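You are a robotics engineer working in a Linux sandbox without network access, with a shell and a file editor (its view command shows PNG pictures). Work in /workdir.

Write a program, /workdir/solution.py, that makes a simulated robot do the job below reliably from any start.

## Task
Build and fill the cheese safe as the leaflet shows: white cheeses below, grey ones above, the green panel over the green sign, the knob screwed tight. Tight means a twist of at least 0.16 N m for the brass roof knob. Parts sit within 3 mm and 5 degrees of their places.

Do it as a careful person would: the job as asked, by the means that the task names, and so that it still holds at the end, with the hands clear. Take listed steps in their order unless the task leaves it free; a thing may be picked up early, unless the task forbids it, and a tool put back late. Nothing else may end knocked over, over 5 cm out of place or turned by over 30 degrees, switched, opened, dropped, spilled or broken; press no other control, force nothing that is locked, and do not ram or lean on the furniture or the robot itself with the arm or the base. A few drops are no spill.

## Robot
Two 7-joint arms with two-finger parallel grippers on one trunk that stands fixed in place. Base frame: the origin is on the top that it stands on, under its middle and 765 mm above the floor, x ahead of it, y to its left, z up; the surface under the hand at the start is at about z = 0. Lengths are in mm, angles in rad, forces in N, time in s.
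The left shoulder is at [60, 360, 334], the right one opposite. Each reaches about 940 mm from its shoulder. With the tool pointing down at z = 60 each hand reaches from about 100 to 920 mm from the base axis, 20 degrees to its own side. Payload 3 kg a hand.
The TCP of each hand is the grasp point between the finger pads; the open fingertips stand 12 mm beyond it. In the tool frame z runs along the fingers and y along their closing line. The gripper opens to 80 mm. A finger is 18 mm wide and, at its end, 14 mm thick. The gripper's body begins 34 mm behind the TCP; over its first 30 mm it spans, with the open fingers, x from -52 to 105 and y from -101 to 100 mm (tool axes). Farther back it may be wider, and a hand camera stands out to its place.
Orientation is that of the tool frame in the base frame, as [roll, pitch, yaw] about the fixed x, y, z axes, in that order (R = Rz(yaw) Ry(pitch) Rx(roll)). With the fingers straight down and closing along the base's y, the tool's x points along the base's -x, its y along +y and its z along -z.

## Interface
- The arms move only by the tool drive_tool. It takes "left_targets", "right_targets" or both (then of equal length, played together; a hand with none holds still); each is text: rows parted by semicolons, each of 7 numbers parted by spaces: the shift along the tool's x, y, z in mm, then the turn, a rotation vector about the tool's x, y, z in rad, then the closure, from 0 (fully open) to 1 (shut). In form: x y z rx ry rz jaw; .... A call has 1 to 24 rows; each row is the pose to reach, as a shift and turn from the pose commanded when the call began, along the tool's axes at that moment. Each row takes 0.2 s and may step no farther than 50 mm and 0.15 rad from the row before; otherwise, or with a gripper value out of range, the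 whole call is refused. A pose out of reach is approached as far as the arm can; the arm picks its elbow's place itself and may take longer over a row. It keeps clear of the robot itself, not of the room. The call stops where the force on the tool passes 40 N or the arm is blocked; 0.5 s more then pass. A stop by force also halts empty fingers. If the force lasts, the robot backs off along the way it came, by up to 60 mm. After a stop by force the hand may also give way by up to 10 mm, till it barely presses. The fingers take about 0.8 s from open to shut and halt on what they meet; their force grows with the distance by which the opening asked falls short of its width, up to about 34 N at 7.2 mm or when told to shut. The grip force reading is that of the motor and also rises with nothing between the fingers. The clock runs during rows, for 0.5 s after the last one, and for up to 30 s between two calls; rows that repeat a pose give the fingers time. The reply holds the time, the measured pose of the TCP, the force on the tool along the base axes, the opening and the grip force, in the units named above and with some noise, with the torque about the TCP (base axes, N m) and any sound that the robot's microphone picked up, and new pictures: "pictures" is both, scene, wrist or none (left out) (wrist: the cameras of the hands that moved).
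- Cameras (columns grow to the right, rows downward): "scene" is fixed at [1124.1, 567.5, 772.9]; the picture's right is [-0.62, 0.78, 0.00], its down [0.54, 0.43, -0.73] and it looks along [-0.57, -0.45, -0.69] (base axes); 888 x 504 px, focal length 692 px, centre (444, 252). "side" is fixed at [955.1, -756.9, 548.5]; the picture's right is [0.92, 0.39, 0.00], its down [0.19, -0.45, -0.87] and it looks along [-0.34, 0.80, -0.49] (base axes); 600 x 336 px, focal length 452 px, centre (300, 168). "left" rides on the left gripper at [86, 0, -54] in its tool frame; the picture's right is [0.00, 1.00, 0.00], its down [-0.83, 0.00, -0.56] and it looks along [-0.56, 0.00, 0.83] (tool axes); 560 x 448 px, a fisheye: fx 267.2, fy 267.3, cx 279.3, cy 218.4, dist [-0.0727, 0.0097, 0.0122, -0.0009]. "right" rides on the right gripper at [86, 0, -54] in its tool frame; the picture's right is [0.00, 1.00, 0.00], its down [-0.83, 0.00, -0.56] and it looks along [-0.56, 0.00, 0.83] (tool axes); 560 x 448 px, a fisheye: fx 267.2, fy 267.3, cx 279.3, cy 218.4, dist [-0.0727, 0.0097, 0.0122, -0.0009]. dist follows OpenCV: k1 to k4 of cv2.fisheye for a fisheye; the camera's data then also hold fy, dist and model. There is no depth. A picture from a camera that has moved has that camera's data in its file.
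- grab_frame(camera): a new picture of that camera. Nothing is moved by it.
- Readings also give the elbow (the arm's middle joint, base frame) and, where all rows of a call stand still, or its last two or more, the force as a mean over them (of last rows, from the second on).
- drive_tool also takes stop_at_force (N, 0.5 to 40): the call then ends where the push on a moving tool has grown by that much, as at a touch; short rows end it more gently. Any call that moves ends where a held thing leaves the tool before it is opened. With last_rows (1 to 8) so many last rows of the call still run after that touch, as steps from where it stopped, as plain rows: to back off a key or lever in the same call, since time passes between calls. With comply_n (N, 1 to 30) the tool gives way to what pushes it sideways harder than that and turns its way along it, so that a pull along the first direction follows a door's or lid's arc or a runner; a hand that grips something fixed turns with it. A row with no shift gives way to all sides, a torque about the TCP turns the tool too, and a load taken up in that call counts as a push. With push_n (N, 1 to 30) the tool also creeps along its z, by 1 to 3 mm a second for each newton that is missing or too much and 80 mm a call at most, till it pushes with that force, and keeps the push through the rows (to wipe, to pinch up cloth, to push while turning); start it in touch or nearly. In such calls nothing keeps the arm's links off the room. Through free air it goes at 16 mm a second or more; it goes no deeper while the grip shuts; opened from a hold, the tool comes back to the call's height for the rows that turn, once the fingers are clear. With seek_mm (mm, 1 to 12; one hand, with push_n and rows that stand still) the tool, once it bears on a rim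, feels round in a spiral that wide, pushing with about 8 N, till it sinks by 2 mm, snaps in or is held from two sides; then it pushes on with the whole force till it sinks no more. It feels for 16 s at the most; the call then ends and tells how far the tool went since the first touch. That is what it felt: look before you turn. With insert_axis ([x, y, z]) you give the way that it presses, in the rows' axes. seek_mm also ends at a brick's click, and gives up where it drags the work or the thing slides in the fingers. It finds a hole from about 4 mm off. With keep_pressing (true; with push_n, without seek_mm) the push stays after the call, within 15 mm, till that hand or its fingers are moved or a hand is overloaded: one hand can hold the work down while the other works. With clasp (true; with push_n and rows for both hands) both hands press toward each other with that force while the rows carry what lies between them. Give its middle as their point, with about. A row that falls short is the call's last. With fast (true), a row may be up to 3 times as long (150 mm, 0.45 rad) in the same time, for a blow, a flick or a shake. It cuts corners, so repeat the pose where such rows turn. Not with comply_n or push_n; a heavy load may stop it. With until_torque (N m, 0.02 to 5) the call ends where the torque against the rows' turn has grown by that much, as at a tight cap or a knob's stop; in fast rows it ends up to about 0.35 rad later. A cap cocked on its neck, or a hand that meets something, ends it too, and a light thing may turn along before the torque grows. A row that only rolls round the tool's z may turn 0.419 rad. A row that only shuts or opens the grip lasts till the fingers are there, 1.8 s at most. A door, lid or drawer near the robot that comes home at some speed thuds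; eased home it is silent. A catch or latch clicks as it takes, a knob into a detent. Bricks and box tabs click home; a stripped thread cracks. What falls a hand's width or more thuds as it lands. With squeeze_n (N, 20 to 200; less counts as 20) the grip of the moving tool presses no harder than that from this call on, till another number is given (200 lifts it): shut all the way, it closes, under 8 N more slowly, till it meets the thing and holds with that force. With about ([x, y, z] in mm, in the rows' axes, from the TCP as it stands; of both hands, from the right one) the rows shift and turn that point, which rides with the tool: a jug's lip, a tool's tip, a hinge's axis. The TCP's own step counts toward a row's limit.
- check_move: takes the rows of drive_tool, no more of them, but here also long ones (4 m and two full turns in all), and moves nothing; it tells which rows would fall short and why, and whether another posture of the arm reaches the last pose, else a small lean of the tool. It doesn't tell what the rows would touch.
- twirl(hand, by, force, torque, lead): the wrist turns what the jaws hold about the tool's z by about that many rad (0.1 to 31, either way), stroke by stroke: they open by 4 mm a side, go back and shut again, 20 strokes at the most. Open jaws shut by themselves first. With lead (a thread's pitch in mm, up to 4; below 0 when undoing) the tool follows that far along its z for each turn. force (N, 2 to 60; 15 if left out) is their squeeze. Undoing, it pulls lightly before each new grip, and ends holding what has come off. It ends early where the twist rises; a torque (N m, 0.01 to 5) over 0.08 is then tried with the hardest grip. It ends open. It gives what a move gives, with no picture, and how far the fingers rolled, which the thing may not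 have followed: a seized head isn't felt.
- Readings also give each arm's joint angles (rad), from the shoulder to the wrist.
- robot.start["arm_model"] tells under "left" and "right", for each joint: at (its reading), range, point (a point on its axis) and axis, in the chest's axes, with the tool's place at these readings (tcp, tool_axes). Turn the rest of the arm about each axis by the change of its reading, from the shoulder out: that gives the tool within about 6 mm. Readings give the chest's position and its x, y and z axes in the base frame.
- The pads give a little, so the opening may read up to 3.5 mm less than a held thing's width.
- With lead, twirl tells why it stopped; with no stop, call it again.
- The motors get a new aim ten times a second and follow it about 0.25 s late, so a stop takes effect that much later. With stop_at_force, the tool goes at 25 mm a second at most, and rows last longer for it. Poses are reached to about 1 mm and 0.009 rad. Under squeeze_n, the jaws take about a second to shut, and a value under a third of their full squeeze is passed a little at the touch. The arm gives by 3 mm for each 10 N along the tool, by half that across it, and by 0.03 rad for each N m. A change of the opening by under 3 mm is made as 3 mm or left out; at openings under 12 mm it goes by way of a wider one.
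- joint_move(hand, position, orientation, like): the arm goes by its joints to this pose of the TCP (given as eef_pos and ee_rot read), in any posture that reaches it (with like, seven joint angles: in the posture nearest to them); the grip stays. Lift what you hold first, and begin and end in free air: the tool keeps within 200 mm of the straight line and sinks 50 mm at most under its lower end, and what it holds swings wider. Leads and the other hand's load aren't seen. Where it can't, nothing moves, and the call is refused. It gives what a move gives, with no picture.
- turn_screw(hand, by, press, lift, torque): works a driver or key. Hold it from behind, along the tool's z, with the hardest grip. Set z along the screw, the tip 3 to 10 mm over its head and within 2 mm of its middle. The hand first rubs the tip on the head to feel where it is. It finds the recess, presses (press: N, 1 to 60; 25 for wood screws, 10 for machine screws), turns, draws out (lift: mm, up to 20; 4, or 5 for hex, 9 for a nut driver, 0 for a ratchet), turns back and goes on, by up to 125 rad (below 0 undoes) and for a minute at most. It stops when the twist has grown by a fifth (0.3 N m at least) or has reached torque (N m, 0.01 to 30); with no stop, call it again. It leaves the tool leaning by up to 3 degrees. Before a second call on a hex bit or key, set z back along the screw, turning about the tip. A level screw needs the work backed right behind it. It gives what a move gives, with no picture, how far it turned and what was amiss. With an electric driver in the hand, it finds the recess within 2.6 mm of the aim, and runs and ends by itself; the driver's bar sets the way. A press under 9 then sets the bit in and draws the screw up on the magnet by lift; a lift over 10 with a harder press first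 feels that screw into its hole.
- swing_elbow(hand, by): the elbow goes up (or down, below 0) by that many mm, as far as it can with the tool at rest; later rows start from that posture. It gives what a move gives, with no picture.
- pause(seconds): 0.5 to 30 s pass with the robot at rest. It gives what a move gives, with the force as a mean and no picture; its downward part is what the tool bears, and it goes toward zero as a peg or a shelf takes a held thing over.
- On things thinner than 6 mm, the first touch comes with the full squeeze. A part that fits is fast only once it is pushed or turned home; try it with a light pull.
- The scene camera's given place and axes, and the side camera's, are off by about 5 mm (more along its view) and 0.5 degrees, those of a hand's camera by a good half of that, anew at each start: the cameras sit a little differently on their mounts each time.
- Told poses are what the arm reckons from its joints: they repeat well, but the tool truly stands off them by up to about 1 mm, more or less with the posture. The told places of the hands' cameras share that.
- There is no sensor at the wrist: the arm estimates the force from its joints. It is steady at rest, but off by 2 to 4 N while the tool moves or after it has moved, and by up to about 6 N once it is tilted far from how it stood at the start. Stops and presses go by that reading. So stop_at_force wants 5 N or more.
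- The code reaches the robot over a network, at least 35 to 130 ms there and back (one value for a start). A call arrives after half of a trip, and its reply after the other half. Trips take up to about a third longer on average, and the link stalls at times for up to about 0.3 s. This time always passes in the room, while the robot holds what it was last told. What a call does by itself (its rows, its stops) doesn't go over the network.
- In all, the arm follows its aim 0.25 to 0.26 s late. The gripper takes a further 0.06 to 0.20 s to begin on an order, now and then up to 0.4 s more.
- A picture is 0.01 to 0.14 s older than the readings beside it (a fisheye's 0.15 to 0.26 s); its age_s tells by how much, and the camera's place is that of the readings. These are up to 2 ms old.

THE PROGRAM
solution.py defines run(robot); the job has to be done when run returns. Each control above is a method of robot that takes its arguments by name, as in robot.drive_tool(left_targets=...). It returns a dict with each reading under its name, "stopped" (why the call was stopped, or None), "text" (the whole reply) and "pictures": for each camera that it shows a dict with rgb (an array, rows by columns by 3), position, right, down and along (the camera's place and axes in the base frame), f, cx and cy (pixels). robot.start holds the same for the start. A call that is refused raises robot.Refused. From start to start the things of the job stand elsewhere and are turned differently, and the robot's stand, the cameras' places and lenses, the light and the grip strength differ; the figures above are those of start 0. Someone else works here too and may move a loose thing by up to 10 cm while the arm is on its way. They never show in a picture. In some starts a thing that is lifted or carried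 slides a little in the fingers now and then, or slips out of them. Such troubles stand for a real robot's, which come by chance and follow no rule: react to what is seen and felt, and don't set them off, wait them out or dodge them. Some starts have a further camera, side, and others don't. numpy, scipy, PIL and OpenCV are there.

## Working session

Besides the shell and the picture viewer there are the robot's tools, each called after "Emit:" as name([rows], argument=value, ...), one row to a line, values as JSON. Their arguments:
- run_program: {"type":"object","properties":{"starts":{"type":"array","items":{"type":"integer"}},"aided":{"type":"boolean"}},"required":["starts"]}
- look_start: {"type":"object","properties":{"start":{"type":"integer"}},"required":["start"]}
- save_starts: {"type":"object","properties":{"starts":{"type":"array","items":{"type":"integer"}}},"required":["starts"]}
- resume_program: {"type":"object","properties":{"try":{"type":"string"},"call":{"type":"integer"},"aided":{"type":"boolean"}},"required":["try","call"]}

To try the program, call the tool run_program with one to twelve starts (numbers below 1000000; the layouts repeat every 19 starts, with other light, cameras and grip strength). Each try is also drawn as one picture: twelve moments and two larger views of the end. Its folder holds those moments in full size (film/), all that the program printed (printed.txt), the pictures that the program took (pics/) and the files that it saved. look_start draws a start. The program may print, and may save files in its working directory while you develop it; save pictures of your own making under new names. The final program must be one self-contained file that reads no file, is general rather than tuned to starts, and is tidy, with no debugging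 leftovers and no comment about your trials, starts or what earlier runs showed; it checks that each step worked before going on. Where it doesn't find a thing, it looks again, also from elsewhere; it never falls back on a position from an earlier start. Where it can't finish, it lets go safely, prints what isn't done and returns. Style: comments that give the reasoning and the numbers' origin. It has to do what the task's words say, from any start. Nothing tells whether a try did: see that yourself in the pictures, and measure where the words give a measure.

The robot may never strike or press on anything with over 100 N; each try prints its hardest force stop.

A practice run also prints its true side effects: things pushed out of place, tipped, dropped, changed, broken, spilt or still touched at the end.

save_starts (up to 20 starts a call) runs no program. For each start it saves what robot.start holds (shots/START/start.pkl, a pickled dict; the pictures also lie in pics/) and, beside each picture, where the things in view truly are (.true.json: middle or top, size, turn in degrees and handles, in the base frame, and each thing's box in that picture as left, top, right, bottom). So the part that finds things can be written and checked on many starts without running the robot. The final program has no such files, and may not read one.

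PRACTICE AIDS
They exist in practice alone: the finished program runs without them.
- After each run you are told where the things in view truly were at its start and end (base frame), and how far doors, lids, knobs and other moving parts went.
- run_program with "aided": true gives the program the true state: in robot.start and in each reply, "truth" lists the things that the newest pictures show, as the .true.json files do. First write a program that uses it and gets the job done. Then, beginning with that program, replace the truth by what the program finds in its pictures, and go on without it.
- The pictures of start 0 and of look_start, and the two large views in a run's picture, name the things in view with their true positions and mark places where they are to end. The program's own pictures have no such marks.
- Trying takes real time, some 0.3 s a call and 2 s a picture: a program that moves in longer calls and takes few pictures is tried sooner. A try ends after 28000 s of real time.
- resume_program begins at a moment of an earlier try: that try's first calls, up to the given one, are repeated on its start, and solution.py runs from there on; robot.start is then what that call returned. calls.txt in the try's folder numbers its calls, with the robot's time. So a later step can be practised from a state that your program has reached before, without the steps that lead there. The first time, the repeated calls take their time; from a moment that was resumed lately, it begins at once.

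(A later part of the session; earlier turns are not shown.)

```bash
cd /workdir; ls; ls runs | tail -8; wc -l src/*.py dev/*.py; cat runs/018_start24/printed.txt | cut -c1-260 | tail -120
```

```text
dev
pics
runs
shots
solution.py
src
start0
tmp
013_start21
014_start21
015_start21
016_start21
017_start21
018_start20
018_start24
018_start30
   147 src/a_geometry.py
   265 src/b_shapes.py
   186 src/c_sight.py
   123 src/d_search.py
   180 src/e_arm.py
   190 src/f_scene.py
   330 src/g_job.py
    15 dev/allplans.py
     6 dev/build.py
    46 dev/data.py
    76 dev/dims.py
    30 dev/e1.py
    36 dev/e2.py
    36 dev/e3.py
    67 dev/e4.py
    15 dev/guard.py
    16 dev/mont.py
    76 dev/off.py
     3 dev/sub.py
    43 dev/t_dev.py
    24 dev/t_reach.py
    17 dev/t_survey.py
    41 dev/vis.py
    52 dev/xlib.py
  2020 total
  settled [-0.27 -0.03 23.97] [ 0.21 -0.39  0.21]
    to 18.0: h 17.9 False [-1.1 -0.2  1.7] [ 0.53  0.37 17.87] [ 
    to 3.0: h 2.8 False [ 1.6 -2.   0.2] [ 0.77 -0.06  2.77] [ 
      stop: stopped in row 6 (left hand): the force on the tool changed by as much as was asked; the commanded pose now lies on the row's line, as far along as th short [ 0.66 -0.48  3.54] [ 0.21 -0.39  0.21] F [-1.  -0.5  1.9] T [0.13, -0.31, 0.13] 
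    to -4.0: h 0.1 True [-1.  -0.5  1.9] [0.53 0.17 0.07] [  0.
  safe 0.68 [ 0.08  0.14 -0.21] [-0.1   0.18  0.21] z 0.66 tilt 0.35
  check 0.86 [ 0.35 -0.09 -0.04] [-0.04 -0.14  0.19]
=== step 10 plain panel call 225 t 456 real 509
plan plain panel ('left', '[638.7 408.9   8. ] yaw 90.3 tilt 0.0', 'hand', '[638.7 408.9  95.5] yaw -89.7 tilt 0.0', 'roll 1.65', 'open', 22) cost 0.4
  look1 0.79 [0.3  0.18 0.  ] [ 0.   -0.    0.09]
  look2 0.77 [-0.03  0.01  0.  ] [ 0. -0. -0.] [639.  409.1   8. ] yaw 90.4 tilt 0.0
  grip 5.3 [-3.  -1.1  1.4] off [ 0.34  0.15 -0.6 ] [-0.29  0.2  -0.2 ] elbow [272.1, 408.1, 578.0] j7 -1.54
  held 0.84 [ 0.23 -0.13 -0.01] [ 0.15 -0.4  -0.3 ] free [ 0.19 -0.12  0.69] [ 0.21 -0.24 -0.3 ]
  safe 0.72 [ 0.99  0.29 -0.  ] [ 0.2  -0.53 -0.11] z 0.66 tilt 0.22
  held 0.85 [-0.11  0.06 -0.  ] [ 0.05  0.05 -0.  ] free [-0.2   0.08  0.72] [0.11 0.23 0.  ]
  safe 0.70 [-0.04  0.07 -0.04] [-0.02  0.03  0.05] z 0.62 tilt 0.18
  settled [-0.73  0.07 95.99] [-0.07  0.14 -0.19]
    to 91.0: h 91.3 False [-2.5 -1.4  0.8] [ 0.07 -0.23 91.29] [ 
    to 3.0: h 2.8 False [-0.7  0.3  0.9] [-0.53 -0.23  2.79] [ 
      stop: stopped in row 7 (left hand): the force on the tool changed by as much as was asked; the commanded pose now lies on the row's line, as far along as th short [0.32 0.21 2.12] [-0.07  0.14 -0.13] F [-1.1 -1.7  1.8] T [0.21, -0.27, 0.0] 
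    to -4.0: h -0.8 True [-1.1 -1.7  1.8] [-0.23  0.07 -0.81] [ 
  safe 0.68 [-0.15  0.12 -0.06] [ 0.13 -0.01  0.03] z 0.56 tilt 0.28
  check 0.83 [ 2.2   1.01 -0.07] [ 0.78 -0.92 -0.06]
=== step 11 plain panel call 247 t 502 real 561
plan plain panel ('left', '[478.4 407.6   8. ] yaw 90.2 tilt 0.0', 'hand', '[478.4 407.6  95.5] yaw -89.8 tilt 0.0', 'roll 1.68', 'open', 22) cost 0.7
  look1 0.83 [ 0.48 -0.11  0.  ] [-0.    0.    0.07]
  look2 0.80 [-0.14 -0.11  0.  ] [0.   0.   0.07] [478.7 407.4   8. ] yaw 90.4 tilt 0.0
  grip 5.3 [-2.2 -1.   0.7] off [ 0.37  0.04 -0.2 ] [-0.23  0.03 -0.2 ] elbow [183.0, 389.9, 634.9] j7 -1.60
  held 0.78 [0.29 0.48 0.  ] [ 0.16  0.22 -0.43] free [0.21 0.5  1.14] [ 0.13  0.24 -0.5 ]
  safe 0.68 [-0.21  0.32  0.11] [ 0.01  0.2  -0.13] z 0.67 tilt 0.23
  held 0.77 [-0.06 -0.12 -0.  ] [ 0.08 -0.07 -0.08] free [-0.13 -0.25  1.39] [-0.23  0.06 -0.09]
  safe 0.68 [ 0.06 -0.23 -0.09] [-0.07  0.   -0.04] z 0.58 tilt 0.16
  settled [-0.89  0.02 96.51] [-0.1   0.13  0.04]
    to 91.0: h 90.8 False [-0.7 -0.8 -0.4] [-0.86 -0.11 90.81] [ 
    to 3.0: h 3.0 False [ 0.  -1.1 -0.4] [-0.59 -0.18  3.01] [ 
      stop: stopped in row 8 (left hand): the force on the tool changed by as much as was asked; the commanded pose now lies on the row's line, as far along as th short [ 0.16 -0.49  3.38] [-0.1   0.13  0.04] F [-1.1 -1.4  0.3] T [0.26, -0.18, 0.08] 
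    to -4.0: h -0.6 True [-1.1 -1.4  0.3] [ 0.01 -0.48 -0.59] [ 
  safe 0.67 [ 0.08 -0.27  0.43] [-0.1  -0.05  0.15] z 1.01 tilt 0.06
  check 0.93 [-1.2   2.12  2.  ] [0.68 0.94 0.09]
=== step 12 plain panel call 267 t 546 real 611
plan plain panel ('left', '[399.1 406.9   8. ] yaw 90.3 tilt 0.0', 'hand', '[399.1 406.9  95.5] yaw -89.7 tilt 0.0', 'roll 1.70', 'open', 22) cost 3.9
  look1 0.82 [-0.12  0.04  0.  ] [ 0.   -0.    0.01]
  look2 0.79 [-0.02  0.09  0.  ] [ 0.   -0.    0.06] [398.9 407.    8. ] yaw 90.4 tilt 0.0
  grip 5.3 [-2.8 -1.1  0.7] off [0.58 0.31 0.2 ] [ 0.11  0.03 -0.34] elbow [134.9, 367.1, 652.0] j7 -1.73
  held 0.86 [ 0.26 -0.26 -0.01] [ 0.27 -0.35 -0.47] free [ 0.23 -0.24  0.49] [ 0.31 -0.24 -0.48]
  safe 0.73 [-0.27  0.17 -0.95] [-0.05  0.13  0.12] z 0.06 tilt 0.11
  held 0.85 [-0.06 -0.05 -0.  ] [-0.01  0.02  0.04] free [-0.09 -0.03  0.18] [0.01 0.06 0.03]
  safe 0.70 [ 0.08 -0.26  0.03] [-0.01 -0.06  0.03] z 0.09 tilt 0.05
  settled [ 0.11  0.51 96.37] [ 0.1   0.12 -0.17]
    to 91.0: h 91.2 False [-2.1 -1.5 -1.4] [ 0.11  0.91 91.17] [ 
    to 3.0: h 2.9 False [-0.5 -0.6  0.5] [-0.43  0.23  2.87] [ 
      stop: stopped in row 7 (left hand): the force on the tool changed by as much as was asked; the commanded pose now lies on the row's line, as far along as th short [-0.16 -0.15  3.98] [-0.01 -0.14 -0.17] F [-0.3 -0.7  1.2] T [0.08, -0.07, 0.01] 
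    to -4.0: h -0.0 True [-0.3 -0.7  1.2] [ 0.81 -0.26 -0.04] [-
  safe 0.71 [-0.11 -0.17  0.02] [-0.02  0.01 -0.08] z 0.10 tilt 0.07
  check 0.92 [1.03 1.11 1.34] [ 1.   -0.08 -0.06]
=== step 13 green panel call 288 t 590 real 667
plan green panel ('left', '[559.3 407.8   8. ] yaw 90.6 tilt 0.0', 'hand', '[559.3 407.8  95.5] yaw -89.4 tilt 0.0', 'roll 1.66', 'open', 22) cost 0.4
  look1 0.82 [-0.88  0.43 -0.  ] [ 0.    0.   -0.13]
  look2 0.83 [ 0.07  0.08 -0.  ] [ 0.  -0.  -0.1] [558.5 408.3   8. ] yaw 90.3 tilt 0.0
  grip 5.3 [-2.  -0.4  0.3] off [-0.19 -0.08  0.4 ] [-0.11  0.03  0.19] elbow [228.0, 393.0, 611.9] j7 -1.58
  held 0.79 [-0.03  0.11 -0.01] [ 0.03  0.01 -0.08] free [-0.03  0.09  0.27] [-0.03  0.03 -0.08]
  safe 0.69 [0.53 0.51 0.  ] [ 0.17 -0.11 -0.02] z 0.10 tilt 0.15
  held 0.80 [-0.05 -0.1  -0.  ] [-0.05  0.02  0.  ] free [-0.06 -0.14  0.83] [-0.22  0.08 -0.  ]
  safe 0.68 [ 0.02 -0.22  0.32] [-0.06  0.02  0.05] z 0.42 tilt 0.09
  settled [ 0.18  0.07 96.18] [-0.15  0.26  0.01]
    to 91.0: h 91.4 False [-0.8 -1.   0.8] [ 0.28  0.17 91.38] [-
    to 3.0: h 3.3 False [-1.8 -0.1 -0.2] [ 0.28 -0.03  3.28] [-
      stop: stopped in row 8 (left hand): the force on the tool changed by as much as was asked; the commanded pose now lies on the row's line, as far along as th short [-0.59  0.7   3.42] [-0.15  0.26  0.01] F [-0.2  0.4  0.1] T [0.05, -0.07, 0.13] 
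    to -4.0: h -0.5 True [-0.2  0.4  0.1] [-0.12  0.17 -0.52] [-
  safe 0.67 [-0.01 -0.11  0.2 ] [-0.08 -0.12 -0.02] z 0.62 tilt 0.15
  check 0.85 [0.34 1.07 1.7 ] [ 0.06 -0.03  0.05]
=== step 14 roof call 310 t 638 real 724
plan roof ('left', '[ 378.2 -291.8    8. ] yaw 67.7 tilt 0.0', 'hand', '[ 378.2 -291.8   49. ] yaw -112.3 tilt 0.0', 'roll 0.84', 'open', 49.6) cost 4.1
      elbow 0.38 -> 0.19 in 1.3 s [ 0.3  0.6 -0.1] [-0.    0.   -0.11] aim [ 0.3  0.6 -0.1] [-0.    0.   -0.11] None [-0.5 -0.5 -0.4  2.5 -0.2  1.1 -0.8]
      elbow 0.36 -> 0.23 in 1.1 s [ 0.5  0.3 -0.1] [0.04 0.11 0.  ] aim [-0.09 -0.12 -1.9 ] [ 0.08 -0.26  0.07] None [ 0.9  0.8  0.3  1.4 -0.3  1.  -0.7]
  look1 0.77 [-0.01 -0.72  0.02] [-0.    0.    0.04]
  look2 0.74 [0.27 0.12 0.04] [-0.   -0.   -0.01] [ 378.5 -292.4    8.1] yaw 67.7 tilt 0.0
  grip 33.8 [-1.1 -1.1  1.6] off [ 0.85 -0.02 -2.06] [-0.02 -0.21  0.1 ] elbow [228.0, 107.1, 452.8] j7 -0.69
  held 0.59 [ 1.13 -0.18  0.06] [ 0.11 -0.18  0.12] free [ 1.03 -0.21  0.78] [-0.24  0.04  0.07]
  safe 0.76 [ 0.18 -0.17  0.01] [0.06 0.11 0.12] z 0.63 tilt 0.08
  settled [0.06 0.34 7.48] [0.24 0.04 0.08]
    to 2.0: h 1.9 False [-1.3 -0.5 -2. ] [0.16 0.44 1.88] [0.24
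      stop: stopped in row 6 (left hand): the force on the tool changed by as much as was asked; the commanded pose now lies on the row's line, as far along as th short [ 0.73 -0.28  2.27] [ 0.15 -0.19  0.08] F [-1.7 -1.3  0.5] T [0.13, -0.36, 0.02] 
    to -4.0: h -1.6 True [-1.7 -1.3  0.5] [ 1.11  0.38 -1.62] [ 
  safe 0.75 [ 0.97  0.05 -1.12] [-0.15 -0.02 -0.05] z -0.49 tilt 0.10
  check 0.76 [-0.01 -0.02 -0.05] [-0.04 -0.04  0.01]
=== step 15 knob call 331 t 679 real 766
plan knob ('right', '[ 535.  -163.7    8. ] yaw 26.0 tilt 0.0', 'hand', '[ 535.  -163.7   31. ] yaw 71.0 tilt 0.0', 'roll -0.85', 'open', 45.7) cost 0.5
  look1 0.73 [ 0.1  -0.02  0.  ] [ 0.    0.   -3.66]
  look2 0.73 [-0.03  0.07  0.  ] [ 0.    0.   -1.23] [ 535.  -163.7    8. ] yaw 21.1 tilt 0.0
  grip 29.0 [ 1.2 -0.4  1.5] off [0.47 0.37 0.1 ] [-0.14 -0.04  0.08] elbow [271.9, -291.9, 572.9] j7 -0.66
  held 0.65 [0.38 0.06 0.  ] [-0.27  0.33 -0.03] free [-0.29 -1.61  2.18] [ 1.   -0.17 -0.03]
  safe 0.83 [-1.27  0.03  0.18] [0.2  0.1  0.01] z -0.31 tilt 0.12
  held 0.63 [-0.12  0.26  0.  ] [ 0.4   0.28 -0.15] free [-0.53 -0.93  1.39] [ 1.03 -0.05 -0.66]
  safe 0.80 [ 0.19  0.4  -0.09] [ 0.08 -0.06  0.02] z -0.41 tilt 0.21
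  settled [-0.37  0.04 15.61] [-0.07  0.07 -0.09]
    to 10.0: h 10.5 False [ 0.8 -0.2  1.6] [-0.57  0.24 10.51] [ 
      stop: stopped in row 2 (right hand): the force on the tool changed by as much as was asked; the commanded pose now lies on the row's line, as far along as t short [1.41 0.52 3.57] [-0.07  0.07 -0.15] F [-0.3 -0.8  2.8] T [-0.01, 0.02, 0.04] 
    to 3.0: h 6.6 True [-0.3 -0.8  2.8] [-0.17  0.24  6.61] [ 
clock: 783.2
left_eef_pos: [429.6, 419.4, 300.1]
left_ee_rot: [3.14, -0.004, 3.14]
left_wrist_force: [-1.6, -0.8, -0.4]
left_mean force: [-1.61, -0.56, -0.35]
left_wrist_torque: [0.05, -0.21, 0.06]
left_opening: 45.8
left_finger_force: 0.0
left_joint angles: [-0.145, -0.499, -0.014, 2.655, -0.01, 0.988, -0.154]
left_elbow: [-18.0, 349.8, 651.1]
right_eef_pos: [539.2, 35.7, 186.0]
right_ee_rot: [-3.14, 0.012, 2.044]
right_wrist_force: [-0.8, -1.3, 2.2]
right_mean force: [-0.68, -1.11, 2.18]
right [539.2  35.7 186. ] [-0.8 -1.3  2.2]
  safe 0.67 [-0.49 -1.05 -0.12] [-0.23 -0.15 -0.72] z -0.53 tilt 0.18
  check 0.72 [-0.04 -0.59  3.96] [-0.76  0.5   4.89]
      elbow 0.25 -> 0.17 in 1.1 s [ 0.4  0.3 -0.1] [-0.11  0.    0.  ] aim [-1.4  0.4 -1.1] [ 0.09  0.06 -0.21] None [ 0.2 -0.5 -0.3  2.7 -0.2  1.  -0. ]
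real 935
.
```

```bash
cd /workdir; cat src/a_geometry.py src/b_shapes.py
```

```text
import functools
import itertools

import cv2
import numpy as np
from scipy.spatial.transform import Rotation

rad = np.radians
UP = np.array([0.0, 0.0, 1.0])


# ---------------------------------------------------------------- geometry
# Poses are 4 x 4 matrices; lengths are in mm.

def shift(x=0.0, y=0.0, z=0.0):
    T = np.eye(4)
    T[:3, 3] = x, y, z
    return T


def turn(x=0.0, y=0.0, z=0.0):
    """The turn by this rotation vector."""
    T = np.eye(4)
    T[:3, :3] = Rotation.from_rotvec([x, y, z]).as_matrix()
    return T


def inv(T):
    out = np.eye(4)
    out[:3, :3] = T[:3, :3].T
    out[:3, 3] = -T[:3, :3].T @ T[:3, 3]
    return out


def carry(T, points):
    return np.asarray(points, float) @ T[:3, :3].T + T[:3, 3]


def rotvec(T):
    return Rotation.from_matrix(T[:3, :3]).as_rotvec()


def yaw_of(T):
    return np.arctan2(T[1, 0] - T[0, 1], T[0, 0] + T[1, 1])


def tilt_of(T):
    return np.arccos(np.clip(T[2, 2], -1, 1))


def wrap(angle, period=2 * np.pi):
    return (angle + period / 2) % period - period / 2


def unit(v):
    v = np.asarray(v, float)
    return v / (np.linalg.norm(v, axis=-1, keepdims=True) + 1e-12)


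def nudged(T, step, about):
    """T after a shift step[:3] and a turn step[3:] about a point, both in base axes."""
    return shift(*(about + step[:3])) @ turn(*step[3:]) @ shift(*-about) @ T


def apart(A, B):
    """Distance and angle between two poses."""
    return np.linalg.norm(A[:3, 3] - B[:3, 3]), np.linalg.norm(rotvec(inv(A) @ B))


def between(A, B, share):
    out = A @ turn(*rotvec(inv(A) @ B) * share)
    out[:3, 3] = A[:3, 3] + share * (B[:3, 3] - A[:3, 3])
    return out


def rectangle(width, depth, x=0.0, y=0.0):
    return np.array([[-1, -1], [1, -1], [1, 1], [-1, 1]]) * [width / 2, depth / 2] + [x, y]


def polygon(radius, corners, x=0.0, phase=0.0):
    a = phase + np.arange(corners) * 2 * np.pi / corners
    return np.c_[x + radius * np.cos(a), radius * np.sin(a)]


def at_height(outline, z):
    return np.c_[outline, np.full(len(outline), float(z))]


class Solid:
    """A convex body between two outlines with matching corners, kept as its face planes."""

    def __init__(self, lower, upper):
        lower, upper = np.asarray(lower, float), np.asarray(upper, float)
        self.corners = np.vstack([lower, upper])
        self.middle = self.corners.mean(0)
        self.radius = np.linalg.norm(self.corners - self.middle, axis=1).max()
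        self.lower, self.upper = lower, upper
        along = np.roll(lower, -1, 0) - lower
        caps = [np.cross(o[1] - o[0], o[2] - o[1]) for o in (lower, upper)]
        normals = unit(np.vstack([np.cross(along, upper - lower)] + caps))
        on = np.vstack([lower, lower[0], upper[0]])
        self.normals = normals * np.sign(((on - self.middle) * normals).sum(1))[:, None]
        self.offsets = (on * self.normals).sum(1)

    def distance(self, points):
        """Distance from the body (a lower bound beyond its edges), below 0 inside."""
        return (points @ self.normals.T - self.offsets).max(-1)

    def blocks(self, points, eye, grow):
        """Which of the sight lines from the points to the eye pass through the body."""
        start = points @ self.normals.T - self.offsets - grow
        rate = (eye - points) @ self.normals.T
        rate[np.abs(rate) < 1e-9] = 1e-9
        t = -start / rate
        enter = np.where(rate < 0, t, 0).max(1).clip(0)
        leave = np.where(rate > 0, t, 1).min(1).clip(None, 1)
        return enter < leave

    def skin(self, gap):
        """Points all over the surface, about gap apart."""
        def line(a, b):
            return np.linspace(a, b, int(np.linalg.norm(b - a, axis=-1).max() / gap) + 2)
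        quads = [(self.lower[k - 1], self.lower[k], self.upper[k - 1], self.upper[k])
                 for k in range(len(self.lower))]
        for cap in (self.lower, self.upper):
            quads += [(cap[k], cap[k + 1], cap[-1 - k], cap[-2 - k])
                      for k in range(len(cap) // 2 - 1)]
        sheets = []
        for a, b, c, d in quads:
            sides = line(np.array([a, c]), np.array([b, d]))
            sheets.append(line(sides[:, 0], sides[:, 1]).reshape(-1, 3))
        return np.unique(np.vstack(sheets).round(2), axis=0)


def prism(outline, low, high):
    return Solid(at_height(outline, low), at_height(outline, high))


def box(x0, x1, y0, y1, z0, z1):
    return prism(rectangle(x1 - x0, y1 - y0, (x0 + x1) / 2, (y0 + y1) / 2), z0, z1)


def hand_down(yaw=0.0, pitch=0.0):
    """Fingers down. At yaw 0 the camera is on the robot's side; pitch makes it look steeper."""
    return turn(z=yaw) @ np.diag([-1.0, 1.0, -1.0, 1.0]) @ turn(y=pitch)


# ---------------------------------------------------------------- the kit and the hand

class Shape:
    """What a part looks like: solids for sight lines and clearance, edges to be fitted."""

    def __init__(self, name, solids, gap, pivot_z):
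        self.name, self.solids, self.gap = name, solids, gap
        self.pivot = np.array([0.0, 0.0, pivot_z])
        self.points, self.tangents = np.zeros((0, 3)), np.zeros((0, 3))
        self.weights = np.zeros(0)
        self.rounds, self.rims, self.grasps, self.twins = [], [], [], [np.eye(4)]

    def skin(self):
        return np.vstack([solid.skin(7) for solid in self.solids])

    def bounds(self):
        return self.skin.min(0), self.skin.max(0)

    def line(self, a, b, weight=1.0):
        a, b = np.asarray(a, float), np.asarray(b, float)
        length = np.linalg.norm(b - a)
        count = max(1, round((length - 1.5) / self.gap))
        # The ends are left out: corners are blurred.
        share = (0.75 + (np.arange(count) + 0.5) / count * (length - 1.5)) / length
        self.add(a + share[:, None] * (b - a), np.tile(unit(b - a), (count, 1)), weight)

    def add(self, points, tangents, weight):
        self.points = np.vstack([self.points, points])
        self.tangents = np.vstack([self.tangents, tangents])
        self.weights = np.r_[self.weights, np.full(len(points), weight)]

    def loop(self, corners, weight=1.0):
        for a, b in zip(corners, np.roll(corners, -1, 0)):
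            self.line(a, b, weight)

    def uprights(self, outline, low, high, weight=1.0):
        for x, y in outline:
            self.line((x, y, low), (x, y, high), weight)

    def circle(self, radius, z, x=0.0, weight=1.0):
        ring = polygon(1.0, round(2 * np.pi * radius / self.gap))
        self.add(at_height(ring * radius + [x, 0], z), at_height(ring[:, ::-1] * [-1, 1], 0), weight)

    def alike(self, turns, over=False):
        """It looks the same after so many equal turns about its z, and perhaps upside down."""
        self.twins = [turn(z=2 * np.pi * k / turns) for k in range(turns)]
        if over:
            self.twins += [T @ shift(*self.pivot) @ turn(x=np.pi) @ shift(*-self.pivot) for T in self.twins]

    def grasp(self, z, yaw, width, pitches, cost=0.0, x=0.0):
        for pitch in pitches:
            self.grasps.append((shift(x, 0, z) @ hand_down(yaw, rad(pitch)), width, cost))

    def edges_from(self, eye):
        """Edge points, tangents and weights; round walls and rims have theirs where the eye puts them."""
        points, tangents, weights = [self.points], [self.tangents], [self.weights]
        for radius, low, high in self.rounds:
            far = np.hypot(eye[0], eye[1])
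            if far > radius * 1.2:
                z = np.arange(low + self.gap / 2, high, self.gap)
                for side in (-1, 1):
                    a = np.arctan2(eye[1], eye[0]) + side * np.arccos(radius / far)
                    points.append(np.c_[np.tile(radius * np.array([np.cos(a), np.sin(a)]), (len(z), 1)), z])
                    tangents.append(np.tile(UP, (len(z), 1)))
                    weights.append(np.ones(len(z)))
        for radius, z, rounding, side in self.rims:
            out = at_height(polygon(1.0, round(2 * np.pi * (radius + rounding) / self.gap)), 0)
            sight = eye - out * radius - z * UP
            across, up = (sight * out).sum(1), sight[:, 2]
            # The normal that the line of sight grazes, if the rounded quarter has it.
            angle = np.arctan2(up, across) + np.array([[-1], [1]]) * np.arccos(np.minimum(rounding / np.hypot(across, up), 1))
            for a in angle:
                keep = (np.cos(a) > 0) & (side * np.sin(a) > 0)
                normal = out[keep] * np.cos(a[keep, None]) + UP * np.sin(a[keep, None])
                points.append(out[keep] * radius + z * UP + rounding * normal)
                tangents.append(unit(np.cross(normal, sight[keep])))
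                weights.append(np.ones(keep.sum()))
        return np.vstack(points), np.vstack(tangents), np.concatenate(weights)


class Thing:
    """A shape at a pose. Once it is built in, seat is its pose in the base's axes."""

    def __init__(self, shape, pose):
        self.shape, self.pose, self.name, self.seat = shape, pose, shape.name, None
        self.flat = False       # known to lie flat on the table or a tray

    @property
    def pivot(self):
        return carry(self.pose, self.shape.pivot)


def leeway(shift_mm, height_mm, tilt, spin):
    return np.array([shift_mm, shift_mm, height_mm, tilt, tilt, spin], float)


FIXED = leeway(1e-3, 1e-3, 1e-5, 1e-5)
MOUNT_LEEWAY = leeway(3, 3, 0.01, 0.01)

# The kit's sizes were measured in the hand cameras' pictures. Every part has its origin in
# the middle of its underside. The base's x runs along its slots; its green sign is at -y.
BASE_TOP, TRAY_TOP = 28.0, 8.0
POST_PLACE, POST_HEIGHT, SOCKET_DEPTH = 70.0, 115.0, 21.0
RING_PLACE, DISH_PLATE, SHELF_PLATE = 30.0, 8.0, 51.0
RECESS_DEPTH, SLOT_DEPTH, LIP_DEPTH = 5.0, 5.0, 5.0
PANEL_HEIGHT, BLOCK_TOP, STUD_TOP = 94.0, 42.0, 55.0
LEAFLET_LEAN = turn(y=-0.55)


def make_base():
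    # The solid ends just under the top, so that what lies flush with the top counts as seen.
    s = Shape("base", [box(-92, 92, -92, 92, 0, BASE_TOP - 0.5)], 4.0, BASE_TOP)
    s.loop(at_height(rectangle(183.5, 183.5), BASE_TOP), 0.6)
    s.uprights(rectangle(184, 184), 2, BASE_TOP, 0.3)
    for x, y in rectangle(2 * POST_PLACE, 2 * POST_PLACE):
        s.loop(at_height(rectangle(22.4, 22.4, x, y), BASE_TOP), 1.5)
    for y in (-47, 47):
        s.loop(at_height(rectangle(101.2, 9, 0, y), BASE_TOP))
    s.loop(at_height(rectangle(113.3, 57.2), BASE_TOP), 0.6)
    s.alike(2)
    return s


def add_rings_and_tab(s, plate):
    tab_top = plate + 28
    for x in (-RING_PLACE, RING_PLACE):
        s.solids.append(prism(polygon(24.5, 12, x), plate, plate + 4))
        s.circle(24.7, plate + 3.8, x, 0.3)
        s.circle(22.0, plate + 3.8, x, 0.3)
    s.solids.append(box(-6, 6, -15, 15, plate, tab_top - 1.5))
    s.loop(at_height(rectangle(11.6, 29.6), tab_top - 0.8), 0.5)
    s.uprights(rectangle(11.8, 28.8), plate + 4, tab_top - 3, 0.5)
    s.alike(2)
    # The fingertips, 12 mm beyond the TCP, stay 4 mm over the rings.
    s.grasp(plate + 20.5, np.pi / 2, 12, (0, -15, 15))
    s.grasp(plate + 20.5, 0, 30, (0, -15, 15), cost=3)


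def make_dish():
    s = Shape("dish", [box(-56, 56, -28, 28, 0, DISH_PLATE)], 3.0, DISH_PLATE)
    s.loop(at_height(rectangle(112, 56), DISH_PLATE))
    s.loop(at_height(rectangle(112, 56), 0), 0.5)
    add_rings_and_tab(s, DISH_PLATE)
    return s


def make_shelf():
    s = Shape("shelf", [box(-55, 55, -51, 51, 46, SHELF_PLATE)], 3.5, 40)
    s.loop(at_height(rectangle(110, 102), SHELF_PLATE))
    for y in (-47, 47):
        s.solids.append(box(-50, 50, y - 4, y + 4, 0, 46))
        s.loop(at_height(rectangle(100, 8, 0, y), 0), 1.5)
        s.uprights(rectangle(100, 8, 0, y), 0, 46, 1.5)
    for x in (-55, 55):
        s.line((x, -51, 46), (x, 51, 46), 0.5)
    add_rings_and_tab(s, SHELF_PLATE)
    return s


def make_cheese():
    r, f = 20.35, 4.3       # the radius as it shows, and that of its rounded rims
    layers = [at_height(polygon(q, 16), z) for q, z in ((r - f, 0), (20, f), (20, 22 - f), (r - f, 22))]
    s = Shape("cheese", [Solid(a, b) for a, b in zip(layers, layers[1:])], 2.5, 11)
    s.rims += [(r - f, 22 - f, f, 1), (r - f, f, f, -1)]
    s.rounds.append((r, f, 22 - f))
    s.alike(24, over=True)
    # The lower corner of a leaning fingertip has to stay over the 4 mm ring, too.
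    s.grasp(19.5, 0, 40, (0,))
    s.grasp(21.5, 0, 40, (-15, 15))
    s.grasp(22.5, 0, 40, (-30, 30, 38, 45))
    return s


def make_post():
    arm = np.array([[11, -11], [11, -3.6], [6, -3.6], [6, 3.6], [11, 3.6]])
    outline = np.vstack([arm @ turn(z=k * np.pi / 2)[:2, :2].T for k in range(4)])
    s = Shape("post", [box(-6, 6, -6, 6, 0, POST_HEIGHT)], 2.5, POST_HEIGHT / 2)
    s.solids += [prism(rectangle(7.4, 7.4, x, y), 0, POST_HEIGHT) for x, y in rectangle(14.6, 14.6)]
    s.loop(at_height(outline, POST_HEIGHT), 2)
    s.loop(at_height(outline, 0), 2)
    s.uprights(outline[np.abs(outline).max(1) > 10], 0, POST_HEIGHT, 0.6)
    s.alike(4, over=True)
    s.grasp(POST_HEIGHT - 17, 0, 22, (0, -15, 15, -30, 30))
    return s


def make_panel():
    s = Shape("panel", [box(-63.5, 63.5, -3, 3, z, z + 13) for z in (0, 81)], 3.0, PANEL_HEIGHT / 2)
    s.solids += [box(x, x + 16.25, -3, 3, 13, 81) for x in (-63.5, 47.25)]
    s.solids.append(box(-48, 48, -0.5, 0.5, 13, 81))
    s.loop(at_height(rectangle(127, 6), PANEL_HEIGHT))
    s.loop(at_height(rectangle(127, 6), 0))
    s.uprights(rectangle(127, 6), 0, PANEL_HEIGHT)
    for y in (-3, 3):
        s.loop(np.array([[x, y, z] for x, z in rectangle(94.5, 68, 0, 47)]), 0.4)
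    s.alike(2, over=True)
    s.grasp(PANEL_HEIGHT - 6.5, 0, 6, (0, -15, 15))
    return s


def make_roof():
    eave, ridge, block = rectangle(178, 178), rectangle(39.4, 39.4), rectangle(33.6, 33.6)
    s = Shape("roof", [prism(eave, 0, 10.8), Solid(at_height(eave, 10.8), at_height(ridge, 25.7)),
                       prism(block, 25.7, BLOCK_TOP), prism(polygon(3, 8), BLOCK_TOP, STUD_TOP)], 3.5, 20)
    s.loop(at_height(eave, 10.8))
    s.loop(at_height(eave, 0), 0.5)
    s.uprights(eave, 0, 10.8)
    for a, b in zip(at_height(eave, 10.8), at_height(ridge, 25.7)):
        s.line(a, b, 0.3)
    s.loop(at_height(block, BLOCK_TOP - 0.3), 1.5)
    s.loop(at_height(block, 25.7))
    s.uprights(block, 25.7, BLOCK_TOP)
    s.alike(4)
    s.grasp(BLOCK_TOP - 1, 0, 33.6, (0,))
    return s


def make_knob():
    head = polygon(14.85 / np.cos(np.pi / 8), 8, phase=np.pi / 8)
    s = Shape("knob", [prism(head, 16.4, 26.5), prism(polygon(9.8, 12), 0, 16.4)], 2.0, 20)
    s.loop(at_height(head, 26.5))
    s.loop(at_height(head, 16.4), 0.7)
    s.circle(9.8, 0)
    s.rounds.append((9.8, 0, 16))
    s.alike(8)
    s.grasp(23, 0, 29.7, (0,))
    return s


def make_rack():
    """The tray that holds posts and panels; its origin is in the middle of the row of posts."""
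    s = Shape("rack", [box(-164.4, 164.4, -94.2, 174.2, 0, TRAY_TOP - 0.5)], 5.0, TRAY_TOP)
    s.loop(at_height(rectangle(313.6, 253.3, 0, 40), TRAY_TOP))
    for x in (-120, -40, 40, 120):
        for outline, top in ((rectangle(33.3, 33.3, x), 20), (rectangle(19.8, 89.5, x, 104), 24)):
            s.solids.append(prism(outline, TRAY_TOP, top))
            s.loop(at_height(outline, top))
    return s


def make_leaflet():
    """The card, 424 by 301, leaning back toward -x, and its flat foot."""
    card = [carry(LEAFLET_LEAN, at_height(rectangle(6, 424, -3), z)) for z in (0, 301)]
    s = Shape("leaflet", [Solid(*card), box(-170, -5, -212, 212, 0, 6)], 8.0, 0)
    s.loop(carry(LEAFLET_LEAN, [[0, -212, 0], [0, 212, 0], [0, 212, 301], [0, -212, 301]]))
    return s


BASE, DISH, SHELF, CHEESE, POST = make_base(), make_dish(), make_shelf(), make_cheese(), make_post()
PANEL, ROOF, KNOB, RACK, LEAFLET = make_panel(), make_roof(), make_knob(), make_rack(), make_leaflet()

# The hand in the tool's axes, from its data sheet and from pictures by the other hand:
# body, the box on its back, camera and camera arm.
HAND = [box(-18, 18, -101, 101, -50, -34), box(-31, 31, -101, 101, -112, -50),
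        box(-52, -25, -18, 18, -90, -48), box(74, 110, -22, 22, -82, -44), box(28, 86, -16, 16, -98, -64)]
FINGER = [box(-9.5, 9.5, 0, 15, -6, 12.5), box(-11, 11, 2, 27, -34, -6)]
ARM = Shape("arm", HAND + [box(-11, 11, -67, 67, -34, 12.5), prism(polygon(95, 8), -330, -112)], 8.0, 0)


def finger_poses(opening):
    return [turn(z=a) @ shift(y=opening / 2) for a in (0, np.pi)]
```

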